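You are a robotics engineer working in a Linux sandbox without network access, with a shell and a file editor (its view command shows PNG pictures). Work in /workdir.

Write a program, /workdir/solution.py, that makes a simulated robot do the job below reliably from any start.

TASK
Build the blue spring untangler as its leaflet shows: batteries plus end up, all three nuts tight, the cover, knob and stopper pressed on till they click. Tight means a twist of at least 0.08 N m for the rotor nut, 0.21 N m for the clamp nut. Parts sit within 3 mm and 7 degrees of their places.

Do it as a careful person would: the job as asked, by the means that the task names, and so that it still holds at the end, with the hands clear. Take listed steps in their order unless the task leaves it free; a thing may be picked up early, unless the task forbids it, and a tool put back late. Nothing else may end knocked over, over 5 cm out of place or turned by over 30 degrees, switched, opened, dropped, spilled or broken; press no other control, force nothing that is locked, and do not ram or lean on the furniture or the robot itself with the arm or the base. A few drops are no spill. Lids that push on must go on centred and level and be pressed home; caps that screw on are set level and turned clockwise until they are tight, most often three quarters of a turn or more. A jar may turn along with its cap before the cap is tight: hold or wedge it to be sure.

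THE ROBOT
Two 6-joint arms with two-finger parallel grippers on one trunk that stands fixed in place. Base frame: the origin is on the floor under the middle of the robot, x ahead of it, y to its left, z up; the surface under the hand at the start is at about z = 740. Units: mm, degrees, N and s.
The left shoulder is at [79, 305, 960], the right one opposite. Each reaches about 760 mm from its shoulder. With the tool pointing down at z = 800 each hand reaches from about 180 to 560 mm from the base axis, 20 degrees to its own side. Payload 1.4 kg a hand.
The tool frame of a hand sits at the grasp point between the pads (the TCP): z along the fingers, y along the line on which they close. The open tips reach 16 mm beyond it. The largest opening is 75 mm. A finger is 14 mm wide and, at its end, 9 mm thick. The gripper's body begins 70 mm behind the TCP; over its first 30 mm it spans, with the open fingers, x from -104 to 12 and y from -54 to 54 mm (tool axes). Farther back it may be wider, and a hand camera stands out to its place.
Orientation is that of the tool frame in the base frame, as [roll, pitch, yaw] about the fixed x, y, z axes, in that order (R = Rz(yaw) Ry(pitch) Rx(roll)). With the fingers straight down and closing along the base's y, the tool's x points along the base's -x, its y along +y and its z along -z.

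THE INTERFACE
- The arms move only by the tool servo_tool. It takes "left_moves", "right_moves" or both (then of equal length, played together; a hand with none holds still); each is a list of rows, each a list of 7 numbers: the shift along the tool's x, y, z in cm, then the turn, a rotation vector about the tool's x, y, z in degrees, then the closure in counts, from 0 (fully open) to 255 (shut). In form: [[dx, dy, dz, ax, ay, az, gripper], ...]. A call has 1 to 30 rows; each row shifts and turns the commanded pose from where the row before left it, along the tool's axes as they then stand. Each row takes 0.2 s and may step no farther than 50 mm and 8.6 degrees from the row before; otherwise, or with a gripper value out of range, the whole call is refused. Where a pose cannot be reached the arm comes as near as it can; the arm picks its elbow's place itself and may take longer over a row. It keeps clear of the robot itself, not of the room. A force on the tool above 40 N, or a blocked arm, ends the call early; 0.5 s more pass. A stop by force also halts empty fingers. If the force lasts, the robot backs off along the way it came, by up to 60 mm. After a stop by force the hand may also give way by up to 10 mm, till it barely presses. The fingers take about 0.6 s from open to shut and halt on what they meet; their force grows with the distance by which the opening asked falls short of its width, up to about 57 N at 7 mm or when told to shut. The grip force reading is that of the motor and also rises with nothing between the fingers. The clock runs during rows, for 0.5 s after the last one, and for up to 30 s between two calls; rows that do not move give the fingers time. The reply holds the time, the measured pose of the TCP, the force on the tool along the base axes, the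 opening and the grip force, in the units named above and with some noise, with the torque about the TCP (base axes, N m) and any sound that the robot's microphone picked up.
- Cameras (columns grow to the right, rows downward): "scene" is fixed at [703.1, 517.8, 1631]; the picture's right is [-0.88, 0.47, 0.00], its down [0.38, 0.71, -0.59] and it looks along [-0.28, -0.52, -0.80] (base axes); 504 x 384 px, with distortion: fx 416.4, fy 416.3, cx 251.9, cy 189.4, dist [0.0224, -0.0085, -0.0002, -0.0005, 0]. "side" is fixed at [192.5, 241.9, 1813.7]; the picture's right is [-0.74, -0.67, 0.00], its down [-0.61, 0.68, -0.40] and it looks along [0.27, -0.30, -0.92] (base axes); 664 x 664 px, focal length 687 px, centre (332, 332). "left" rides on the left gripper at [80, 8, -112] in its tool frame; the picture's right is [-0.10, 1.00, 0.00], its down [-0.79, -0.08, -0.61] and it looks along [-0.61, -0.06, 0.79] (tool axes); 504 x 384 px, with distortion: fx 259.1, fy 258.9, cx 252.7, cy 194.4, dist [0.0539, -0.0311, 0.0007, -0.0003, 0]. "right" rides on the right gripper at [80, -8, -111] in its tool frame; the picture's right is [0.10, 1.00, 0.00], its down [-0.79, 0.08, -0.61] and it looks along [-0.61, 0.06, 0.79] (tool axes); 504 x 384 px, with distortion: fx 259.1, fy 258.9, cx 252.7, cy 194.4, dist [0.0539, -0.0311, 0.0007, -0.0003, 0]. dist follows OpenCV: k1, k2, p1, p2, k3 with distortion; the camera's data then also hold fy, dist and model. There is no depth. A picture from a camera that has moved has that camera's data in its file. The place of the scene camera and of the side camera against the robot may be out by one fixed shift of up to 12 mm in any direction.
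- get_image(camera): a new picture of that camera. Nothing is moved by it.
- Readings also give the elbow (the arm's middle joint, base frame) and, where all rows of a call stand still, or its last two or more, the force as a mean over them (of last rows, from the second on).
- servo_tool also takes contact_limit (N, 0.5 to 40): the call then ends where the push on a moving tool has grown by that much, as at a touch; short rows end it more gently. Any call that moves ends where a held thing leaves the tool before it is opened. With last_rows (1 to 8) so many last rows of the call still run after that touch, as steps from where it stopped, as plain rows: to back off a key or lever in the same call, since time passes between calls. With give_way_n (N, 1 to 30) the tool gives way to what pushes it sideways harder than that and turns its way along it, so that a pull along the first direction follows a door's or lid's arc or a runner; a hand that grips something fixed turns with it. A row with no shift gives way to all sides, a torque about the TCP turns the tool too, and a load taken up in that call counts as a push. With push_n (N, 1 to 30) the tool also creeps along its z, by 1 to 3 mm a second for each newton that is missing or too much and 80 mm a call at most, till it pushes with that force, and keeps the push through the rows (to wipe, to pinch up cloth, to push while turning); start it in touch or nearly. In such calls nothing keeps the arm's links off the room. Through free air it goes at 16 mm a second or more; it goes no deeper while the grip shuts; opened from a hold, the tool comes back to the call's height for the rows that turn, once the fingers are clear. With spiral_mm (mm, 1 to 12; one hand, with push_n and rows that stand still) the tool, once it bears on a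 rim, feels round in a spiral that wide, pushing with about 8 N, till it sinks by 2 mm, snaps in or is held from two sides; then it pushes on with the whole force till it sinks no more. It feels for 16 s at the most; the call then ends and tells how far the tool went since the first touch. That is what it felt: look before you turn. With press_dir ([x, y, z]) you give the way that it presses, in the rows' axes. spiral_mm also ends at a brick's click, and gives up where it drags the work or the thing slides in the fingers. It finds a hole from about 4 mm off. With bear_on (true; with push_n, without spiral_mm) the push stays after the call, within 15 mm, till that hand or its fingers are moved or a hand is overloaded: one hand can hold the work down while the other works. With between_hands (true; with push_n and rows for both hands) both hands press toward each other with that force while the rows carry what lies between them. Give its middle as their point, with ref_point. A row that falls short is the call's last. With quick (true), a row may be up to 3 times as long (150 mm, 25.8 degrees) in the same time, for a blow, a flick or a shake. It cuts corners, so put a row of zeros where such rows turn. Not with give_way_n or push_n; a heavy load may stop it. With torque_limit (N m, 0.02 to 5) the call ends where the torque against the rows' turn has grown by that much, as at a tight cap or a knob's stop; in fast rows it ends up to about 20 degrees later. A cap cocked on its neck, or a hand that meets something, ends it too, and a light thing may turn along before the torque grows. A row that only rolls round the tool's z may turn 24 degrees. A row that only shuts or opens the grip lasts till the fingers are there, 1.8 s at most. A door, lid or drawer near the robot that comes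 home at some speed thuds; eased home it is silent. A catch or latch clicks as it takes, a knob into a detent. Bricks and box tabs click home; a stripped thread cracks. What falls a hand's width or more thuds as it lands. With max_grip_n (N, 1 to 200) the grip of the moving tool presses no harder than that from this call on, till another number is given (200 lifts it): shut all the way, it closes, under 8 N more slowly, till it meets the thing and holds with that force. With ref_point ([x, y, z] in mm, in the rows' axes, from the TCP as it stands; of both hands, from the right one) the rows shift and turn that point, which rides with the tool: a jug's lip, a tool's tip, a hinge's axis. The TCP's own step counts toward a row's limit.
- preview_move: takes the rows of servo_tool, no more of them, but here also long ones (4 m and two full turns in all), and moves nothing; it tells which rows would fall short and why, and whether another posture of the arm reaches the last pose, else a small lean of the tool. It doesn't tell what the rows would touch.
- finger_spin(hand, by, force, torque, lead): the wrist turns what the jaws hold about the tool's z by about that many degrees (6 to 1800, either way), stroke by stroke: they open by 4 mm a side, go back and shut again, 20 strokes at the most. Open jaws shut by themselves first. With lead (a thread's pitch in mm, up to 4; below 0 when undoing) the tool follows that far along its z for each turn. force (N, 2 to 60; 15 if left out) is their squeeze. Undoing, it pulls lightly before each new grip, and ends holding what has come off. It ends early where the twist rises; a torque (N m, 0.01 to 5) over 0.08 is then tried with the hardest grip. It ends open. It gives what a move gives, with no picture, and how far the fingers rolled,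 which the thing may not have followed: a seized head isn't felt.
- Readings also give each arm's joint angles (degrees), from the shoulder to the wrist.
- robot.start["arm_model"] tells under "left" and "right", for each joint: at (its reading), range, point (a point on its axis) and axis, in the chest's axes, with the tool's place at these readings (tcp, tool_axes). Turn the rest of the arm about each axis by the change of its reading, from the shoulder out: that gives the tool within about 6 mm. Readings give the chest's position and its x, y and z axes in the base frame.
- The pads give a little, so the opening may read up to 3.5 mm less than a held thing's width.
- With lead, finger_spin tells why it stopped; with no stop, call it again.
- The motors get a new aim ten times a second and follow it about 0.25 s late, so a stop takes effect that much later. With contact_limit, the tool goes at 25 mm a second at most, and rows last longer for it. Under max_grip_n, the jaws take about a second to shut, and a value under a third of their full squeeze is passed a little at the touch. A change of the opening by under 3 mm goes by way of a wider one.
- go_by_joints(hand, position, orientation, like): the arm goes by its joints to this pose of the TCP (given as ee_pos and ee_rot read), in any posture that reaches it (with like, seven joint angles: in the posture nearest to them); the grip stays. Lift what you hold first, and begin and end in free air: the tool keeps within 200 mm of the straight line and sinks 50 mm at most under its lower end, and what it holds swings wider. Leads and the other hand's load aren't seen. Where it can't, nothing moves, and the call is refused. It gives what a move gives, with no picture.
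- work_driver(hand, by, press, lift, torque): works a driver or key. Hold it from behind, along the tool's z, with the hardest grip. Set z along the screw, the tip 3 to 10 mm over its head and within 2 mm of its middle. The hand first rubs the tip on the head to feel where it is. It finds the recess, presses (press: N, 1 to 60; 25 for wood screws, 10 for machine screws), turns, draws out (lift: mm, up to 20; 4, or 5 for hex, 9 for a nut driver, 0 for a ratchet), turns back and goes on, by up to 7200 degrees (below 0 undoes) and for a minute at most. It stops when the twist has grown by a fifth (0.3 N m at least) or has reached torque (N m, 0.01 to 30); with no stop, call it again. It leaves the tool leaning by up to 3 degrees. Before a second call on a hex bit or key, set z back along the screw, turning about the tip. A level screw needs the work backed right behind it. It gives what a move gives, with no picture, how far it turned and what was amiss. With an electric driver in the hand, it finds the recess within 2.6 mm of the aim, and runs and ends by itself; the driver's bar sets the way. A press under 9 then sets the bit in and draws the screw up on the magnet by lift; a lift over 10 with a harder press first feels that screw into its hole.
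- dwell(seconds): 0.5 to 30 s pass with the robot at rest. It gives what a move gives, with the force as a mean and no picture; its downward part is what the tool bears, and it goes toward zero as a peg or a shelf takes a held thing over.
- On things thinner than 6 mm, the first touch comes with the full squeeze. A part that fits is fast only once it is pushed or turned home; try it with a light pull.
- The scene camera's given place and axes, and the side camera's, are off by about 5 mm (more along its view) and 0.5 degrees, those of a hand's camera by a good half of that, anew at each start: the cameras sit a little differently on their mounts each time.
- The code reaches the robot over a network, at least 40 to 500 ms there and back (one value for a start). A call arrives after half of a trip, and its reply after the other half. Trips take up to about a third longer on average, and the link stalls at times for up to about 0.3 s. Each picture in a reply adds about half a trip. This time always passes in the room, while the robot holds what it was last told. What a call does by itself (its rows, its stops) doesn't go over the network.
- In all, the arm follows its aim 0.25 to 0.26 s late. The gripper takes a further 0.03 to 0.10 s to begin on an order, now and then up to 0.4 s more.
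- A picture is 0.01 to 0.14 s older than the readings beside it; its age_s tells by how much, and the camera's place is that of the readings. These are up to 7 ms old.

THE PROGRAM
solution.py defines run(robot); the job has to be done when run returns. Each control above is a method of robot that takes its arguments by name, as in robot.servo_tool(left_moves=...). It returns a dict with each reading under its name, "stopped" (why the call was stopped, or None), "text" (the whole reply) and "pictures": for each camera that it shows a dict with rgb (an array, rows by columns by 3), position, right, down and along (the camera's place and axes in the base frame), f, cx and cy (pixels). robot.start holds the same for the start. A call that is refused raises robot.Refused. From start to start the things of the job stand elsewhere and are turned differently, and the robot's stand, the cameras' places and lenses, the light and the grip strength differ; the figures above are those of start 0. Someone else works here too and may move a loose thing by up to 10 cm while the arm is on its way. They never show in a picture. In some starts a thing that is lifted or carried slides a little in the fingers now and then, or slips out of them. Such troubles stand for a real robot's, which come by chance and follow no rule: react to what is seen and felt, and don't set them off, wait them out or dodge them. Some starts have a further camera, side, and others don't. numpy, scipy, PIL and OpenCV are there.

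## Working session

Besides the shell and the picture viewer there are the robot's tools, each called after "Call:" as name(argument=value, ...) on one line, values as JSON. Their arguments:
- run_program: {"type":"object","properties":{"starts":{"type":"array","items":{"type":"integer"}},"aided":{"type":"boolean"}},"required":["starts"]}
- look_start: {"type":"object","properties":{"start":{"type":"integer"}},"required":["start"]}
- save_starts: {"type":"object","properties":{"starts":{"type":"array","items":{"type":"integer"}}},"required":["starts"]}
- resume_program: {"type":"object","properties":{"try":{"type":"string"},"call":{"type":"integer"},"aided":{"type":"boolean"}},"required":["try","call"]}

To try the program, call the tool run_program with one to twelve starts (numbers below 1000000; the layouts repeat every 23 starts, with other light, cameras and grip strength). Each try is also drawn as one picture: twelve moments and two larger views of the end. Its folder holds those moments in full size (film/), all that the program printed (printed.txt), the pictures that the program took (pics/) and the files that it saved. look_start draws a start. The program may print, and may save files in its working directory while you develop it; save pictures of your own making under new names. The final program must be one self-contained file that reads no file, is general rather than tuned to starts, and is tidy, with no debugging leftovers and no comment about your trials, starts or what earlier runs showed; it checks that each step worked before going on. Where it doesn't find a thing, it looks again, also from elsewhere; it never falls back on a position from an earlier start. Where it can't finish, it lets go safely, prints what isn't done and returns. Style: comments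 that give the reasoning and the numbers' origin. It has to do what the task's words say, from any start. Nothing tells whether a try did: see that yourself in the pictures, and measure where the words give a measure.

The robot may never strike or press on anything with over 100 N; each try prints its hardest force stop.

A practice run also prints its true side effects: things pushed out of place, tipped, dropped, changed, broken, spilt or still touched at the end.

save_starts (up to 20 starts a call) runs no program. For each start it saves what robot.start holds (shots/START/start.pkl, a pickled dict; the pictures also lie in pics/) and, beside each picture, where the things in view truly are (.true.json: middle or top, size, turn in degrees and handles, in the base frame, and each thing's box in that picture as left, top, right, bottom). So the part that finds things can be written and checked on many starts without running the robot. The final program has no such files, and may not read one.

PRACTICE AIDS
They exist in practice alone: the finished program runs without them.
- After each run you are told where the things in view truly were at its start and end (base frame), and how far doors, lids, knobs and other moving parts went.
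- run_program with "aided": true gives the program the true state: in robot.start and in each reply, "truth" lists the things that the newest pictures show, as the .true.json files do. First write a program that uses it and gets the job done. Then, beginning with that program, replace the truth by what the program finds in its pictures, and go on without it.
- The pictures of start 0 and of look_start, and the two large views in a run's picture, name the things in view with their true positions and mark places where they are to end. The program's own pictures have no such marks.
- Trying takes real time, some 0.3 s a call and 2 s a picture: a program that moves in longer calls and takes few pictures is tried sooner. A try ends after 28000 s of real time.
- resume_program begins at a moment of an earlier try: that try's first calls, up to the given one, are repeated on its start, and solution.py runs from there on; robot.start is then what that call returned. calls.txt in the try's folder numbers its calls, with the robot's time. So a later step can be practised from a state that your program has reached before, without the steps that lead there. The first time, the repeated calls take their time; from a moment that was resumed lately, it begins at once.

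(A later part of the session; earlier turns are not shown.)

```bash
cd /workdir; cat src/8_job.py
```

```text
# ---------------------------------------------------------------- nuts

class Wrench:
    """A hand at work on a nut: it grips, swings round the nut's axis, opens and swings back.

    So far out, the arm can't hold the hand upright, so the wrist alone can't do it. height is the nut's over its seat.
    """

    def __init__(self, shop, step):
        self.shop, self.step, self.height, self.unseen = shop, step, step.part.T[2, 3] - step.seat[2, 3], 0
        self.arm, self.G, self.opening, self.turns = shop.swing(step)
        self.sinks = step.pitch * np.ptp(self.turns) / 360
        shop.park(shop.other(self.arm))
        self.arm.begin(self.opening)
        shop.come_over(self.arm, self.tool(self.turns[0]))
        self.measure()
        self.measure()

    def tool(self, turns):
        return self.shop.world(up(self.height) @ self.step.seat) @ Rz(turns) @ self.G

    def postures(self, turns, push=0.0):
        arm, axis = self.arm, self.shop.world(self.step.seat)[:3, 3]
        way = arm.joints(self.tool(turns))
        return way + arm.sag + np.reshape(push, (-1, 1)) * [arm.straining(q, axis) for q in way]

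    def sweep(self, turns, push=0.0):
        """Aims for a swing through these headings; each leads by what the joints' friction holds back.

        A push is gone by the end, or the hand would drop when it opens.
        """
        way = self.postures(turns, push * np.minimum(np.arange(len(turns))[::-1] / 2, 1))
        return list(way[1:] + 0.8 * np.abs(Arm.STICK) * np.tanh(10 * np.diff(way, axis=0)))

    def measure(self):
        """See how high the nut is on its thread and whether the base has moved, and make ready for a stroke.

        Low on its thread, a nut's edges are hard to make out; but there it can hardly be anywhere else.
        A picture puts it up to 1.2 mm too low or 0.8 too high; within that, the count of strokes is the better guide.
        """
        shop, part = self.shop, self.step.part
        part.T = up(self.height) @ self.step.seat
        shop.attend(part, (0.4, 0.4, 1.5), 0.5)
        shop.belief.blur('base', spread((0.7, 0.7, 0), (0, 0, 0.7)))
        self.unseen = 0 if shop.look(self.arm, 0.33) or not shop.in_sight else self.unseen + 1
        if self.unseen > 2:
            raise Setback(f'the {part.kind.name} is not to be made out on its thread')
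        self.height, self.arm.aim = part.T[2, 3] - self.step.seat[2, 3], None
        self.step.thread = np.clip(self.step.thread, self.height - 0.8, self.height + 1.2)
        self.make_ready(1.8)

    def make_ready(self, within):
        """Have the open fingers round the nut at the first heading; if they have caught on something, lift them first."""
        arm, T = self.arm, self.tool(self.turns[0])
        miss = arm.miss(arm.joints(T), 0.6)
        if miss > 4 and arm.tool().T[2, 3] < T[2, 3] + 4:
            arm.begin(self.opening)
            arm.glide(up(8) @ arm.tool().T, 4)
            arm.glide(up(8) @ T, 3)
        if miss > within:
            arm.aim = None
            arm.glide(T, 1.8, upright=0.6)

    def grip(self, squeeze, then=()):
        self.arm.grip(0, squeeze, then)
        if abs(self.arm.width + 1 - self.step.kind.widths[0]) > 3.5:
            raise Slip(f'the fingers are not on the {self.step.kind.name}')

    def swing_back(self):
        """Open, and swing to the first heading from the one that the hand has reached."""
        arm, postures = self.arm, self.postures(self.turns)
        reached = np.argmin(norm(postures - arm.q))
        arm.grip(self.opening, then=self.sweep(self.turns[reached::-1]) + arm.shaken([postures[0]] * 3, (1.3, 1.1, 0)))

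    def strokes(self, count):
        """So many strokes with a grip of 10 N, which slips short of tight; False once the nut is felt to stay behind."""
        try:
            for _ in range(count):
                self.make_ready(2.6)
                self.grip(10, self.sweep(self.turns, 1.5))
                self.height, self.step.thread = max(self.height - self.sinks, 0), self.step.thread - self.sinks
                self.swing_back()
        except Slip:
            self.swing_back()
            return False
        return True

    def run_down(self, goal):
        """Down to this height, or till it stops; while it is still high, one stop may be a mere slip of the fingers."""
        step, start, stops = self.step, self.height, 0
        while step.thread > goal and stops < (3 if step.thread > 1.2 else 1):
            before, count = self.height, math.ceil(min(step.thread - goal, max(step.thread / 2, 0.7), 1.6) / self.sinks)
            free = self.strokes(count)
            self.measure()
            stops += not free or before - self.height < 0.35 * count * self.sinks
        if self.height > 3:
            if start - self.height < 0.5 and self.height > 5:
                step.undo()
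            raise Setback(f'the {step.kind.name} does not run down')
        step.home = True

    def tighten(self):
        """Turn in small steps with the hardest grip, reading the twist at each, with the friction shaken out.

        A push of 8 N keeps the base from turning along, and the strokes are short in case it does. The push is
        less where it would wind a joint up by over 8 degrees.
        """
        arm, step = self.arm, self.step
        push = min(8, 8 / np.abs(arm.straining(arm.q, arm.tool().T[:3, 3])).max())
        for _ in range(10):
            twists = [0.0]
            with contextlib.suppress(Slip):
                self.grip(200)
                for q in self.postures(self.turns[0] - np.arange(0, 30.1, 2), push):
                    arm.send(arm.shaken([q] * 5, (1.5, 1.4, 1.2, 1.05, 0)))
                    twists.append(arm.reply[arm.hand + '_ft_torque'][2])
                    if self.enough(twists):
                        step.tight = True
                        break
                arm.send([arm.q])
            self.swing_back()
            if not step.tight and np.mean(twists[-6:]) < 0.07:
                self.strokes(math.ceil(0.25 / self.sinks))
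            self.measure()
            if step.tight:
                return
        raise Setback(f'the {step.kind.name} does not get tight')

    def enough(self, twists):
        """A free nut reads 0.03 N m, and one reading scatters by 0.04; the mean of the last few must prove the twist."""
        return any(np.mean(twists[-n:]) - 0.03 - 0.14 / math.sqrt(n) > 1.15 * self.step.torque for n in range(2, len(twists) + 1))


# ---------------------------------------------------------------- the job

class Job(Finder):
    """The handling of the parts. missed is where a part was last known before it went missing."""

    def __init__(self, robot):
        super().__init__(robot)
        self.held_width, self.missed, self.upset = 0, None, False

    def lose(self, why):
        self.parts.remove(self.focus)
        self.fallen += [self.focus.kind] * bool(self.holder)
        for step in self.steps:
            if step.part is self.focus:
                step.undo()
        self.missed, self.focus, self.holder = self.focus.middle(), None, None
        return Setback(why)

    def take(self, part, carry):
        arm = carry.arm
        part.T = inv(self.belief.base()) @ carry.start
        self.attend(part, (2.5, 2.5, 0.6), np.array([0.5, 0.5, 2]))

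        def goal():
            return self.anchor().T @ carry.reach

        arm.begin(carry.opening)
        self.come_over(arm, goal())
        for height in (18, 0, 0):
            if not self.look(arm, 0.45) and self.in_sight:
                raise self.lose(f'the {part.kind.name} is not where it was')
            if arm.miss(arm.joints(up(height) @ goal()), 0.9) > 1.9:
                arm.glide(up(height) @ goal(), 2.5 if height else 1.4, upright=0.4 if height else 0.9)
        arm.grip(0, 30)
        if not -4.2 < arm.width - carry.width < 2:  # the pads give by up to 3.5 mm
            arm.grip(carry.opening)
            raise Setback(f'the fingers did not close right on the {part.kind.name}')
        # the pads centre and square the part; along them it stays as it was, and a round one may roll between them
        off = untwist(inv(arm.tool().T) @ goal()) * [1, 0, 1, 0, 1, 0]
        self.holder, self.offset, self.held_width, part.score = arm, inv(carry.G), arm.width, 1.0
        self.belief.reset('part', twist(off), spread((1.5, 0.4, 1.5), (1, 2, 1)))
        if part.kind.fold and len(part.kind.widths) > 6:
            self.belief.blur('part', adjoint(self.offset) @ spread(0, (0, 0, 4)) @ adjoint(self.offset).T)
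        arm.glide(up(RISE) @ arm.tool().T, 5)
        self.look(arm)

    def bringing(self, T):
        """The tool pose that puts the held part at T in the base's frame."""
        return self.world(T) @ inv(self.anchor().T) @ self.holder.tool().T

    def carry_over(self, T, height):
        height = self.come_over(self.holder, self.bringing(T), height)
        self.belief.blur('part', spread((1, 0.1, 1), (0.2, 1.5, 0.2)))
        return height

    def watch(self, T, heights):
        """Send the other arm to where it sees the held part at the first of these heights over T, and is clear at all."""
        arm, watcher = self.holder, self.other(self.holder)
        low = self.focus.kind.points[self.focus.kind.points[:, 2] < 20][::5]
        points = move(self.world(up(heights[0]) @ T), low)
        postures = [arm.joints(up(z) @ self.bringing(T)) for z in heights] + [arm.q]
        postures = [q for q in postures if np.isfinite(q).all()]
        ray = points.mean(0) - arm.camera(postures[0]).T[:3, 3]
        for _ in range(3):
            q = self.vantage(watcher, points, (25, 15, 38), (260, 310, 360, 420), [ray * [1, 1, 0]], postures)[1]
            with contextlib.suppress(Setback):
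                if q is not None:
                    watcher.opening = 75
                    self.travel(watcher, q)
                return

    def look_twice(self, last):
        """Pictures from both hands; whether either shows the part in focus."""
        seen, base_seen = self.look(self.other(last)), self.base_seen
        seen = self.look(last) or seen
        if not (base_seen or self.base_seen):
            raise Setback('the base is not where it was')
        return seen

    def align(self, T, within):
        """Bring the held part to T by what both cameras show."""
        arm, kind = self.holder, self.focus.kind
        for attempt in range(4):
            if not self.look_twice(arm) and self.in_sight and not self.look(arm, 0.45):
                raise Setback(f'the {kind.name} is not to be made out in the hand')
            error = untwist(inv(T) @ self.placed())
            tilt, rim = math.degrees(norm(error[3:5])), abs(error[5]) * kind.radius * (kind.fold in (1, 2))
            if max(norm(error[:2]), abs(error[2]) / 3, tilt, rim * 2) < within * (1 + attempt / 4):
                return
            arm.glide(self.bringing(T), within)

    def height(self, seat):
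        return self.placed()[2, 3] - seat[2, 3]

    def bear(self, T, forces, radii=0.0):
        """Push the held part down at T. One that must be turned right is wiggled: at its rim, by a third of the circling."""
        kind = self.focus.kind
        self.holder.bear(self.bringing(T), self.world(T)[:3, 3], forces, radii, 18 / kind.radius * (kind.fold > 0))

    def insert(self, step, seat):
        """Down into the seat, feeling round for it where the part lands on a rim; a nut goes as far as its thread."""
        arm = self.holder
        under = self.obstacles(self.focus)
        under = under[norm(under[:, :2] - self.world(seat)[:2, 3]) < step.kind.radius - 2]
        clear = under[:, 2].max() - self.world(seat)[2, 3] + 8
        hover, catch = step.depth + 6, up(step.depth - 1) @ seat
        beside = shift(step.beside, 0, 0) @ seat
        top = self.carry_over(beside, max(RISE, clear))
        self.watch(seat, (hover, 0))
        self.align(up(top) @ beside, 3)
        if clear > hover + 5:
            arm.glide(self.bringing(up(clear) @ beside), 1.5)
            self.align(up(clear) @ beside, 1.8)
        if step.beside:
            arm.glide(self.bringing(up(hover) @ beside), 1.5, 6)
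        caught = step.depth - min(3, 0.55 * step.depth)
        for attempt in range(4):
            arm.glide(self.bringing(up(hover) @ seat), 1.5, 6)
            self.align(up(hover) @ seat, 1.5)
            self.bear(catch, np.r_[np.linspace(0, 2.2, 10), [2.2] * 4], 1.5 * np.sin(np.linspace(0, math.pi, 14)))
            if self.height(seat) > caught:
                self.bear(catch, (1 + attempt % 2) * np.interp(range(54), [0, 30, 48], [0.8, 1.2, 2.5]),
                          np.interp(range(54), [0, 30, 50], [1, 5, 0]))
            self.belief.blur('base', spread((0.5, 0.5, 0), (0, 0, 0.2)))
            if self.height(seat) < caught or step.clicked() or step.torque and attempt:
                if step.torque:
                    return self.bear(up(self.height(seat)) @ seat, [2, 3, 4, 4, 4, 4])
                self.bear(seat, [0.5, 1, 1.5, 2, 2, 2])
                if step.click:
                    return self.press(step, seat)
                if self.height(seat) > 1.5:
                    self.bear(seat, [4] * 18, 3 * np.sin(np.linspace(0, math.pi, 18)))
                if self.height(seat) < 1.5:
                    return None
        raise Setback(f'the {step.kind.name} does not go in')

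    def press(self, step, seat):
        """Harder and harder, circling a little in between in case the part sits on a rim, until the click."""
        for force, radius in ((4, 0), (7, 0), (7, 2), (10, 0), (10, 3), (13, 0), (13, 2), (16, 0), (16, 3), (20, 0), (25, 0)):
            if not step.clicked():
                rows = np.arange(14 if radius else 5)
                self.bear(shift(*(self.placed() - seat)[:2, 3] / 2, 0) @ seat, np.minimum(force, force - 2 + rows),
                          radius * np.sin(rows / rows[-1] * math.pi))
        if not step.clicked():
            raise Setback(f'the {step.kind.name} does not click')

    def let_go(self, opening):
        arm = self.holder
        arm.sag = np.zeros(6)
        arm.send([arm.q])
        self.placed()
        self.attend(self.focus, (1.2, 1.2, 2), np.array([2, 2, 3]))
        arm.grip(opening)
        self.withdraw(arm)

    def set_down(self, T, opening):
        arm = self.holder
        self.carry_over(T, RISE)
        self.look(arm)
        arm.glide(up(6) @ self.bringing(T), 2)
        self.bear(T, [0.5, 1, 1, 1])
        self.let_go(opening)
        self.focus = None

    def put_away(self):
        """Set the held part down on a free spot, with the grip as it is."""
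        arm, part = self.holder, self.focus
        try:
            self.withdraw(arm)
        except Setback:
            for step in self.steps:
                if step.has(part):  # it is stuck fast, and would drag the base along
                    step.part = part
                    return self.let_go(self.held_width + 8)
            raise
        self.look(arm)
        G, obstacles = inv(self.anchor().T) @ arm.tool().T, self.obstacles(part)
        rest = max(part.kind.rests, key=lambda rest: rest[2, :3] @ self.placed()[2, :3])
        poses = [self.world(spot) @ Rz(yaw) @ rest
                 for spot in self.spots(part, obstacles) + self.pedestal(part) for yaw in range(0, 360, 15)]
        site, = self.wary([Site(arm, part.kind, poses, G[None], np.array([self.held_width + 1]), obstacles)])
        site.cost += norm((site.tools - arm.tool().T)[:, :3, 3]) / 150
        while np.isnan(site.opening[np.argmin(site.cost)]):
            site.check(np.argmin(site.cost))
        k = np.argmin(site.cost)
        if np.isinf(site.cost[k]):
            return self.lower()
        return self.set_down(inv(self.belief.base()) @ poses[k], site.opening[k])

    def lower(self):
        """The last resort: straight down with the held part, onto whatever is under it."""
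        arm, own, things = self.holder, move(self.anchor().T, self.focus.kind.points), self.obstacles(self.focus)
        under = things[cKDTree(own[:, :2]).query(things[:, :2])[0] < 4]
        with contextlib.suppress(Setback):
            arm.glide(up(min(under[:, 2].max(initial=TABLE) + 1 - own[:, 2].min(), 0)) @ arm.tool().T, 3)
        self.let_go(min(self.held_width + 12, 75))

    def find_in_seat(self, part):
        """Make out a part that was let go in its seat, from two sides."""
        self.attend(part, (1.5, 1.5, 3), np.array([3, 3, 4]))
        views, seen = [], False
        for elevations in ((50, 35), (30, 45)):
            views.append(self.visit(part.points()[::12], elevations, (170, 220, 280, 340), views))
            seen = self.see_focus(views[-1]).good or seen
        if not seen:
            raise self.lose(f'the {part.kind.name} is not to be seen in its place')

    def sits(self, step):
        """The seats leave about a millimetre of play, so a part that is farther off than a picture's error is not in."""
        T, seat, fold = step.part.T, self.seat(step), step.kind.fold
        x, y, z = (T - seat)[:3, 3]
        turned = abs(wrap(bearing(T[:, 0]) - bearing(seat[:, 0]), 360 / fold)) if fold else 0
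        return math.hypot(x, y) < 4 and abs(z) < (step.depth if step.pitch else 2.5) and lean(T) < 5.5 and turned < 6

    def confirm(self, step, arm=None):
        """See that a part let go in its seat sits right: by its click, from where the hands are, or from two other sides."""
        part, seat = step.part, self.seat(step)
        if step.clicked():
            part.T = seat
        elif not (arm and self.look_twice(arm) and self.sits(step)):
            self.find_in_seat(part)
            if not self.sits(step):
                step.undo()
                raise Setback(f'the {part.kind.name} does not sit right')
        part.T = shift(*part.T[:2, 3], (part.T if step.pitch else seat)[2, 3]) @ Rz(bearing(part.T[:, 0]))
        part.fitted, self.focus = True, None

    def screw(self, step):
        """Run a nut down, and tighten it once all of its kind are on: a clamp nut alone would tip the plate."""
        wrench = Wrench(self, step)
        alone = any(other.kind is step.kind and not other.part for other in self.steps)
        wrench.run_down(0.35 if alone else -0.25)
        if not alone:
            wrench.tighten()
        self.withdraw(wrench.arm)
        self.focus = None

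    def shift_aside(self, part, carry):
        if carry is None:
            raise Setback(f'no grip on the {part.kind.name}')
        end = inv(self.belief.base()) @ carry.end
        self.take(part, carry)
        self.set_down(end, carry.release)

    def clear_away(self, part, *keep_free):
        part = self.inspect(part)
        self.shift_aside(part, self.aside(part, self.obstacles(part), *keep_free))

    def advance(self, step):
        """The next thing to do for this step: a carry, a look at the seat, or the turning of a nut."""
        if step.part and step.click and not step.home:
            step.undo()  # it has popped off again
        if step.part:
            return self.screw(step) if step.part.fitted else self.confirm(step)
        part = min((part for part in self.parts if part.kind is step.kind and not part.fitted),
                   key=lambda part: lean(part.T) // 30 - 9 * step.has(part))
        part = part if step.has(part) else self.inspect(part)
        other, carry, final = self.plan(part, step)
        if not final:
            return self.shift_aside(part, carry) if other is part else self.clear_away(other)
        seat = inv(self.belief.base()) @ carry.end
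        self.take(part, carry)
        try:
            self.insert(step, seat)
        except Setback:
            if not step.clicked():  # the jolt of the click may itself stop the arm
                raise
        step.part = part
        self.let_go(carry.release)
        self.confirm(step, carry.arm)

    def clear_hands(self):
        for arm in sorted(self.arms, key=lambda arm: arm is self.holder):
            arm.take_aim()
            if arm is self.holder and arm.width < self.held_width - 3:
                print(self.lose(f'the {self.focus.kind.name} has slipped from the fingers'))
            if arm is self.holder:
                self.put_away()
            if arm.opening < arm.width - 2:
                arm.grip(min(arm.width + 8, 75))
            self.park(arm)
        self.focus = None

    def recover(self):
        """With the hands empty and clear, see where the base and any missing part have got to."""
        self.clear_hands()
        before, T = self.belief.base(), self.spot_base(self.robot.get_image(camera='scene')['pictures']['scene'])
        if T is not None and norm(untwist(inv(before) @ T) * [1, 1, 1, 0, 0, 300]) > 25:
            self.belief.reset('base', T, spread((15, 15, 0), (0, 0, 2)))
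            self.rebase(before)
            self.visit(BASE.points(40), (55,), (400,), [])
        if self.surveyed and self.missing():
            self.search([], self.missed)

    def persist(self, task, done, tries):
        """Repeat a task until it is done. After any setback, clear up, and be wary of the pose at which it came."""
        for _ in range(tries):
            self.aimed = None
            try:
                if self.upset:
                    self.recover()
                    self.upset = False
                if done():
                    return True
                task()
            except Hopeless:
                raise
            except Exception as setback:  # a refused call, or a search left with nothing to choose from, is one too
                print('Setback:', setback)
                self.failed += [self.aimed] * (self.aimed is not None and not isinstance(setback, Slip))
                self.upset = True
        return done()

    def pull_base(self):
        """Pull the base clear of a part that is shut in behind it; parts that stand in its way go first."""
        way, swept, hit = self.slide(self.shut_in())
        if hit:
            return self.clear_away(hit[0], move(self.belief.base(), swept))
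        carry = self.hauling(way)
        if carry is None or norm(way) < 10:
            raise Setback('no way to make room behind the base')
        arm = carry.arm
        arm.begin(carry.opening)
        self.come_over(arm, self.world(HANDLE_PLACE) @ carry.G)
        for height in (18, 0):
            self.see_base(arm.view())
            arm.glide(self.world(up(height) @ HANDLE_PLACE) @ carry.G, 2)
        arm.grip(0)
        before, start = self.belief.base(), arm.tool().T
        try:
            arm.pull(before[:3, :3] @ way)
        finally:
            T = arm.tool().T @ inv(start) @ self.world(HANDLE_PLACE)
            self.belief.value['base'] = shift(*T[:2, 3], TABLE + DECK) @ Rz(bearing(T[:, 0])) @ inv(HANDLE_PLACE)
            self.belief.blur('base', spread((4, 4, 0), (0, 0, 4)))
            self.rebase(before)
        arm.grip(carry.opening)
        self.withdraw(arm)
        self.visit(BASE.points(40), (55,), (330, 400), [])

    def do(self, step):
        if not self.persist(lambda: self.advance(step), step.done, 12):
            raise Hopeless(f'the {step.kind.name} would not go in')
        like = [other for other in self.steps if other.kind is step.kind]
        for nut in like if step is like[-1] else ():
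            if not self.persist(lambda: self.screw(nut), lambda: nut.tight, 4):
                raise Hopeless(f'the {step.kind.name} would not get tight')

    def build(self):
        if not self.persist(self.survey, lambda: self.surveyed, 3):
            raise Hopeless('the parts were not found')
        self.persist(self.pull_base, lambda: not self.shut_in(), 5)
        self.persist(lambda: self.clear_away(self.hemmed_in()), lambda: not self.hemmed_in(), 4)
        for _ in range(len(self.steps) + 4):  # a part that pops off is put on again
            for step in [step for step in self.steps if not step.done()][:1]:
                self.do(step)

    def finish(self):
        """Set down whatever is held, draw both hands back, and tell what is left to do."""
        for attempt in range(4):
                if attempt > 1 and self.holder:
                    self.lower()
                self.clear_hands()
                break
        left = [step.kind.name + ' (not tight)' * step.done() for step in self.steps if not (step.done() and step.tight)]
        print('Not done: ' + ', '.join(left) if left else 'The untangler is built.')


def run(robot):
    job = Job(robot)
    try:
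        job.build()
    except Hopeless as reason:
        print('Giving up:', reason)
    job.finish()
```

```bash
cd /workdir; cat src/7_finding.py
```

```text
# ---------------------------------------------------------------- finding the parts

def ramp(x, none, full):
    return np.clip((x - none) / (full - none), 0, 1)


def colours(rgb, grey, table):
    """How well each pixel fits each of the kit's colours, from 0 to 1; the masks show grey fingers and the table.

    Logarithms of red and blue over green don't change with the light. Hues and least strengths are those
    measured on the parts; wood has hue -45 and strength 0.3. Where the table shines it is as grey as a part,
    so a grey part must also stand out from the table round it.
    """
    def split(picture):
        log = np.log(picture + np.float32(10))
        return log[..., ::2] - log[..., 1:2], log.mean(2)

    bare = np.where(table[..., None], rgb, np.median(rgb[table], 0).astype(np.uint8))[::4, ::4]
    tint, light = split(cv2.GaussianBlur(rgb.astype(np.float32), (0, 0), 0.7))
    usual_tint, usual_light = split(cv2.resize(cv2.medianBlur(bare.copy(), 37), rgb.shape[1::-1]))
    light, odd, tint = light - usual_light, norm(tint - usual_tint), tint - np.median(tint[grey], 0)
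    hue, strength = np.degrees(np.arctan2(tint[..., 1], tint[..., 0])), norm(tint)
    paint = {name: ramp(np.abs(wrap(hue - middle)), 1.6 * wide, wide) * ramp(strength, 0.6 * least, least)
             for name, middle, wide, least in (('red', -6, 17, 0.6), ('green', -142, 25, 0.4), ('yellow', -74, 13, 0.7),
                                               ('purple', 63, 25, 0.35), ('wood', -48, 25, 0.18))}
    steel = ramp(strength, 0.3, 0.2) * ramp(tint[..., 0] - tint[..., 1], 0.3, 0.15) * ramp(np.hypot(light / 0.35, odd / 0.17), 0.5, 1)
    return dict(paint, steel=steel, dark=steel * ramp(light, 0.3, 0), light=steel * ramp(light, -0.2, 0.2))


def headings(kind, rest, step):
    """The turns about the vertical that give a part in this rest another look."""
    if lean(rest) % 170 > 10:
        return range(0, 180 if kind is PEG else 360, step)
    return range(0, 360 // kind.fold, step) if kind.fold else [0]


class Finder(Workshop):
    """Finds parts by their colour and outline in one picture, and proves them by their edges in several.

    A part seen clearly scores over 0.7 and one in poor light over 0.55; shadows, sheen and parts taken for
    other parts mostly stay under 0.55. So a middling score counts only once no better has turned up.
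    """

    GRID = np.dstack(np.meshgrid(np.arange(*AREA[:2], 2.0), np.arange(*AREA[2:], 2.0), [15.0]))
    SURE, LIKELY, WORTH_A_LOOK = 0.66, 0.53, 0.42

    def grid(self):
        return move(self.room, self.GRID)

    def prepare(self, view):
        """Give a picture what the finder needs: the camera's place in the base's frame, and the colours."""
        view.place, to_camera = inv(self.belief.base()) @ view.T, inv(view.T)
        view.hidden = view.outline(union([arm.mesh() for arm in self.arms] + [SLAB]).at(to_camera), 4)
        grey = view.outline(fingers(view.arm.width).at(to_camera @ view.arm.tool().T)) > 0
        P = move(inv(view.place), self.grid())
        view.grid = view.pixel(P)
        view.near = (P[..., 2] > 50) & (norm(P) < 520) & view.free(view.grid.reshape(-1, 2)).reshape(P.shape[:2])
        table = np.zeros_like(view.hidden)
        table[tuple(view.grid[view.near].astype(int).T[::-1])] = 1
        table = cv2.dilate(table, np.ones((5, 5))) > view.outline(union([BASE, LEAFLET.at(self.leaflet)]).at(inv(view.place)))
        view.paint = colours(view.rgb, grey, table | (table.sum() < 100))
        return view

    def stage(self, views):
        """Note in each picture what is known to stand in it, and mark the pixels where that might pass for a part.

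        The base's blue and the tray pass for none (0), the plate only for light ones (1), the rest for any (2).
        """
        meshes = [BASE, FURNITURE.at(self.room), LEAFLET.at(self.leaflet)] + [part.kind.mesh.at(part.T) for part in self.parts]
        marks = [2 * (BASE.tone < 1), 2 * (FURNITURE.V[FURNITURE.F, 0].max(1) > TRAY[1]), 2]
        marks += [2 - (part.kind is PLATE) for part in self.parts]
        scenery, marks = union(meshes), np.concatenate([np.full(len(mesh.F), mark) for mesh, mark in zip(meshes, marks)])
        for view in views:
            seen = scenery.at(inv(view.place))
            view.scene, view.marks = Scene(seen), 2 * view.hidden + view.outline(seen, 2, marks)

    @staticmethod
    def unexplained(view, kind):
        """The paint of this kind's colour, where nothing that is known accounts for it."""
        return np.float32(np.where(view.marks > (kind.colour not in ('light', 'steel')), 0.15, view.paint[kind.colour]))

    def find_leaflet(self, views):
        """Its foot is where wood gives way to paper; it stands within 25 mm and 8 degrees of its usual place."""
        poses = np.array([LEAFLET_PLACE @ shift(x, 0, 0) @ Rz(yaw) for x in range(-26, 27, 2) for yaw in np.arange(-8, 8.1, 0.5)])
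        along, wood, paper = np.arange(-240, 241, 4.0), 0, 0
        foot = np.outer(along, [0, 1, 0, 0]) + [0, 0, 0, 1]
        for view in views:
            before, on = (view.pixel(np.einsum('nij,kj->nki', inv(view.place) @ poses, foot + offset)[..., :3])
                          for offset in ([-3, 0, 0, 0], [1.2, 0, 3, 0]))
            seen = sample(view.paint['wood'], before) * view.free(on.reshape(-1, 2)).reshape(len(poses), -1).all(0)
            wood, paper = wood + seen, paper + seen * sample(view.paint['light'], on)
        k = np.argmax(paper[:, np.abs(along) < 185].sum(1))
        y = max(range(-20, 21, 2), key=lambda y: (paper - 0.4 * wood)[k, np.abs(along - y) < 214].sum() - abs(y) / 100)
        self.leaflet = poses[k] @ shift(0, y, 0)

    def patches(self, view, kind):
        """Unexplained patches of the kind's colour and about its size: how promising each is, and its cell of the grid."""
        flat, size = sample(self.unexplained(view, kind), view.grid), (kind.radius + kind.height / 2) / 6
        blob = (cv2.GaussianBlur(flat, (0, 0), size) - cv2.GaussianBlur(flat, (0, 0), 2.2 * size)) * view.near
        peaks = np.argwhere((blob > 0.12) & (blob == cv2.dilate(blob, np.ones((int(3 * size) | 1,) * 2))))
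        far = norm(self.GRID[tuple(peaks.T)] - move(inv(self.room), view.place[:3, 3]))
        return sorted(zip(blob[tuple(peaks.T)] - far / 1500, map(tuple, peaks)))[-4:]

    @staticmethod
    def match(view, paint, kind, rest, pixel, floor):
        """How well the outline of a part that lies so fits the paint near this pixel, and its pose where it does best."""
        def lying(pixel):
            ray = view.rays(pixel)[0] @ view.place[:3, :3].T
            at = view.place[:3, 3] + ray * (floor + move(rest, kind.middle)[2] - view.place[2, 3]) / min(ray[2], -0.1)
            return shift(*at[:2], floor) @ rest

        mask = view.outline(kind.mesh.at(inv(view.place) @ lying(pixel)), values=2 - kind.painted(rest))
        u, v, w, h = cv2.boundingRect(mask)
        if min(w, h) < 3 or not (mask == 1).any():
            return 0, rest
        mask, reach = np.pad(mask[v:v + h, u:u + w], 3), 4 + max(w, h) // 3
        inside, ring = mask == 1, cv2.dilate(mask, np.ones((7, 7))) * (mask == 0) > 0
        window = cv2.getRectSubPix(paint, (w + 6 + 2 * reach, h + 6 + 2 * reach), (u + (w - 1) / 2, v + (h - 1) / 2))
        score = cv2.matchTemplate(window, np.float32(inside / inside.sum() - 0.8 * ring / ring.sum()), cv2.TM_CCORR)
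        _, best, _, offset = cv2.minMaxLoc(score)
        return best, lying(pixel + offset - reach)

    @staticmethod
    def showing(view, part):
        """The share of the part's painted faces that is in sight, and how much of that has the right colour."""
        kind, T = part.kind, inv(view.place) @ part.T
        P = move(T, kind.middle + (kind.points[::1 + len(kind.points) // 80] - kind.middle) * 0.85)
        if P[:, 2].min() < 30 or norm(P[0]) > 520:
            return 0, 0
        face, far = Scene(kind.mesh.at(T)).cast(P)
        painted = (face >= 0) & kind.painted(part.T)[face]
        clear = painted & view.free(view.pixel(P)) & (view.scene.cast(P)[1] > far - 0.01)
        return (clear.sum() / painted.sum(), sample(view.paint[kind.colour], view.pixel(P[clear])[None]).mean()) if clear.any() else (0, 0)

    def verify(self, kind, T, views, reach=0):
        """Move a part to where its edges fit all these views best; with reach (px), from farther off.

        Returns the evidence, which grows with the edges found and so tells like poses apart, the score, and the part.
        """
        belief, middle, seen = Belief('part', 'camera'), shift(*move(T, kind.middle)), []
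        tilt = 5 if kind in self.fallen else 0.7
        belief.reset('part', middle, spread((5, 5, 4 if len(views) > 1 else 1), (tilt, tilt, 8)))

        def predict():
            return belief['camera'].inv() @ belief['part'] @ (inv(middle) @ T)

        for view in views:
            belief.reset('camera', view.place, spread(1.5, 0.35))
            expected, doubt = predict().T, belief.doubt(predict())
            start = best_shift(view, kind.mesh, expected, reach, view.scene) if reach else None
            fit = Fit(view, kind.mesh, expected, doubt, view.scene, start, step=2.0)
            seen.append((fit.proof * min(self.showing(view, Part(kind, view.place @ fit.T))[1] + 0.4, 1), fit.count))
            if fit.share > 0.5:
                belief.learn(predict, fit, doubt)
        score, count = np.array(seen).T
        # standing is by far the likeliest way to lie
        return ((score - 0.45 - 0.06 * (lean(T) > 10) - 0.06 * (lean(T) > 150)) @ count, score @ count ** 0.5 / (np.sum(count ** 0.5) + 1),
                Part(kind, belief.value['part'] @ inv(middle) @ T))

    def footing(self, kind, view, cell):
        """The height of what a part stands on that is seen at this cell.

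        That is what lies behind it in the picture; but the plate and the tray, both 9 mm high, are so small that
        it is better to ask what would be straight under the part if it stood that high.
        """
        eye, point = view.place[:3, 3], move(self.room, self.GRID[cell])
        foot = eye + (point - eye) * (eye[2] - TRAY_TOP - kind.middle[2]) / (eye[2] - point[2]) - kind.middle
        P = move(inv(view.place), [foot, point])
        under, behind = move(view.place, P * np.minimum(view.scene.cast(P)[1], 2)[:, None])[:, 2]
        return max(behind if max(under, behind) > TRAY_TOP + 3 else under, 0)

    def prove(self, kind, view, cell, views):
        """The score and the pose of a part of this kind at this cell of a view, by it and the three nearest other views."""
        def best(trials, count):
            return sorted(trials, key=lambda trial: -trial[0])[:count]

        paint, floor = self.unexplained(view, kind), self.footing(kind, view, cell)
        matches = [max((self.match(view, paint, kind, Rz(yaw) @ rest, view.grid[cell], floor) for yaw in headings(kind, rest, 30)),
                       key=lambda match: match[0]) for rest in (kind.rests if kind in self.fallen else kind.usual)]
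        least = max(0.25, max(score for score, _ in matches) - 0.2)
        trials = [self.verify(kind, T, [view], 6) for score, T in matches if score > least and floor < HOUSING + 30]
        trials = [trial for trial in best(trials, 2) if trial[1] > 0.35]
        if not trials:
            return 0, None
        for _, _, part in list(trials):
            middle = shift(*part.middle())
            trials += [self.verify(kind, middle @ Rz(yaw) @ inv(middle) @ part.T, [view])
                       for yaw in headings(kind, part.T, 18 if lean(part.T) % 170 < 10 else 180)[1:]]
        part = best(trials, 1)[0][2]
        others = [other for other in sorted(views, key=lambda other: norm(other.place[:3, 3] - part.middle()))
                  if other is not view and self.showing(other, part)[0] > 0.7][:3]
        _, score, part = best([self.verify(kind, part.T, [view] + others, 5) for _, _, part in best(trials, 4)], 1)[0]
        # the base's shaded sides and hollows look much like grey parts, and only one that was dropped is likely to be there
        return score - 0.15 * (kind not in self.fallen and norm(self.HULL[:, :2] - part.middle()[:2]).min() < 4), part

    def reconsider(self, score, part, views):
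        """A near view that shows a doubtful part counts as much as all that went before."""
        for view in views:
            if norm(view.place[:3, 3] - part.middle()) < 380 and self.showing(view, part)[0] > 0.7:
                score = (score + self.verify(part.kind, part.T, [view], 5)[1]) / 2
        return score, part

    def behind_leaflet(self, P):
        return inside(move(inv(self.leaflet), P), 0, 300, -200, 200)

    def ground(self, part):
        """Set the part down exactly on what is under it, if it rests nearly so; whether it could be there at all."""
        kind, others = part.kind, [other for other in self.parts if other is not part]
        clouds = [self.HULL, move(self.room, self.STORES)] + [other.points() for other in others]
        clouds = [P[norm(P[:, :2] - part.middle()[:2]) < 70] for P in clouds]
        rest = max(kind.rests, key=lambda rest: rest[2, :3] @ part.T[2, :3])
        turn = part.T[:3, :3] @ rest[:3, :3].T
        if lean(turn) < 4:
            low, footprint = part.points()[:, 2].min(), cKDTree(part.points()[:, :2])
            tops = [P[footprint.query(P[:, :2])[0] < 1.5, 2].max(initial=0) for P in clouds]
            floor = max([0] + [top for top in tops if top < low + 5])
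            if floor > low - 6:
                part.T = shift(*part.middle()[:2], floor) @ Rz(bearing(turn[:, 0])) @ rest
        inner, P = move(part.T, kind.middle + (kind.points - kind.middle) * 0.7), np.vstack(clouds)
        apart = all(norm(other.middle() - part.middle()) > min(kind.radius, 12) for other in others)
        shut_away = self.behind_leaflet(part.middle()) or inside(part.middle(), *HOUSING_SIDES) and part.middle()[2] < HOUSING
        return apart and not shut_away and (not len(P) or np.mean(cKDTree(P).query(inner)[0] < 2) < 0.15)

    def admit(self, score, part):
        """Add a part if it could be there; any that it touches, and that was seen less well, is to be found anew."""
        known, part.score = self.parts, score
        self.parts = [other for other in known if other.score > score - 0.05 or part.gap(other) > 2]
        self.parts = self.parts + [part] if self.ground(part) else known
        return part in self.parts

    def find(self, fresh, views):
        """Add the missing parts that the fresh views show; returns the doubtful ones.

        The plate comes first, since others may stand on it, and then the most promising.
        """
        self.stage(views)
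        patches = [(*patch, kind, view) for view in fresh for kind in self.missing() for patch in self.patches(view, kind)]
        doubtful, known = [], set(self.parts)
        for _, cell, kind, view in sorted(patches, key=lambda patch: -patch[0] - (patch[2] is PLATE)):
            if kind in self.missing() and view.marks[tuple(view.grid[cell].astype(int)[::-1])] < 2:
                score, part = self.prove(kind, view, cell, views)
                if score > self.SURE and self.admit(score, part):
                    known.add(part)
                    self.stage(views)
                elif score > self.WORTH_A_LOOK:
                    doubtful.append((score, part))
        for part in self.parts:
            if not part.fitted:
                self.ground(part)
        return doubtful + (self.find(views, views) if len(known) > len(self.parts) else [])

    def visit(self, points, elevations, distances, views):
        """A picture of these points (base's frame), from a side that the views don't show, by the arm better placed."""
        points, best = move(self.belief.base(), points), (np.inf, None, None)
        sights = [points.mean(0) - view.T[:3, 3] for view in views]
        for arm in sorted(self.arms, key=lambda arm: norm(points.mean(0) - shoulder(arm.side))):
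            cost, q = self.vantage(arm, points, elevations, distances, [x for x in sights if norm(x) < 380], worst=best[0])
            best = best if q is None else (cost, q, arm)
        _, q, arm = best
        if arm is None:
            raise Setback('there is no place to look from')
        arm.opening = 75
        self.travel(arm, q)
        view = arm.view()
        self.see_base(view)
        return self.prepare(view)

    def accept(self, doubtful, least):
        for score, part in sorted(doubtful, key=lambda trial: -trial[0]):
            if score > least and part.kind in self.missing():
                self.admit(score, part)

    def search(self, views, near=None):
        """Look about until no part is missing: closely at doubtful things, else where one is likeliest to be yet.

        That is where little has been seen, and near the place where one went missing. After a while, a part
        may also have been knocked over.
        """
        cells, fresh, doubtful, looked = self.grid()[2::5, 2::5].reshape(-1, 3), views, [], []
        free = cKDTree(move(inv(self.belief.base()), self.obstacles(parts=[]))).query(cells)[0] > 14
        hope = 1.0 * (free & (cells[:, 0] < 205) & ~self.behind_leaflet(cells))
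        if near is not None:
            hope = 0.02 * hope + np.exp(-(norm(cells[:, :2] - near[:2]) / 90) ** 2)
        for turn in range(36):
            if turn == (16 if near is None else 4):
                self.fallen, fresh = self.fallen + self.missing(), views
            doubtful = self.find(fresh, views) + [self.reconsider(score, part, fresh[-1:]) for score, part in doubtful
                                                  if part.kind in self.missing()]
            self.accept(doubtful, max(self.SURE - 0.013 * turn, self.LIKELY))
            if not self.missing():
                return
            for view in fresh:
                P = move(inv(view.place), cells)
                seen = view.near[2::5, 2::5].ravel().copy()
                seen[seen] = view.scene.cast(P[seen])[1] > 0.98
                hope *= 1 - 0.85 * seen * ramp(norm(P), 520, 330)
            score, part = max(((score, part) for score, part in doubtful if part.kind in self.missing() and self.ground(part)
                               and sum(norm(part.middle() - point) < 20 for point in looked) < 2),
                              key=lambda trial: trial[0], default=(0, None))
            if part and (score > self.LIKELY or turn % 3 == 2):
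                points, distances = part.points()[::12], (180, 230, 290)
            else:
                heap = cv2.GaussianBlur(hope.reshape(self.GRID[2::5, 2::5].shape[:2]), (0, 0), 4, borderType=cv2.BORDER_CONSTANT)
                close = norm(cells - cells[np.argmax(heap)]) < 75
                points = cells[close][np.argsort(-hope[close])[:60:2]]
                distances, hope = (250, 310, 370), hope * np.where(close, 0.6, 1)
            looked.append(points.mean(0))
            try:
                fresh = [self.visit(points, (60, 45, 75), distances, views)]
            except Setback:
                fresh = []
            views = views[-13:] + fresh
        raise Hopeless('not to be found: ' + ', '.join(kind.name for kind in self.missing()))

    def inspect(self, part):
        """Find a loose part anew in close pictures from two sides, and any that these show to have left their places."""
        views = []
        for elevations in ((55, 40), (35, 50)):
            views.append(self.visit(part.points()[::12], elevations, (170, 220, 280, 340), views))
        self.stage(views)
        for other in list(self.parts):
            colour = [share for sight, share in (self.showing(view, other) for view in views) if sight > 0.8]
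            if other is part or not other.fitted and colour and max(colour) < 0.15:
                self.parts.remove(other)
        self.stage(views)
        again = self.verify(part.kind, part.T, views, 6)[1:]
        self.accept([trial for trial in self.find(views, views) + [again] if norm(trial[1].middle() - part.middle()) < 12],
                    self.LIKELY)
        if self.missing():
            self.search(views, part.middle())
        return min((other for other in self.parts if other.kind is part.kind and not other.fitted),
                   key=lambda other: norm(other.middle() - part.middle()))

    def survey(self):
        self.find_base()
        views = [view for arm in self.arms for view in self.calibrate(arm, self.prepare)]
        self.find_leaflet(views)
        self.search(views)
        self.surveyed = True
```

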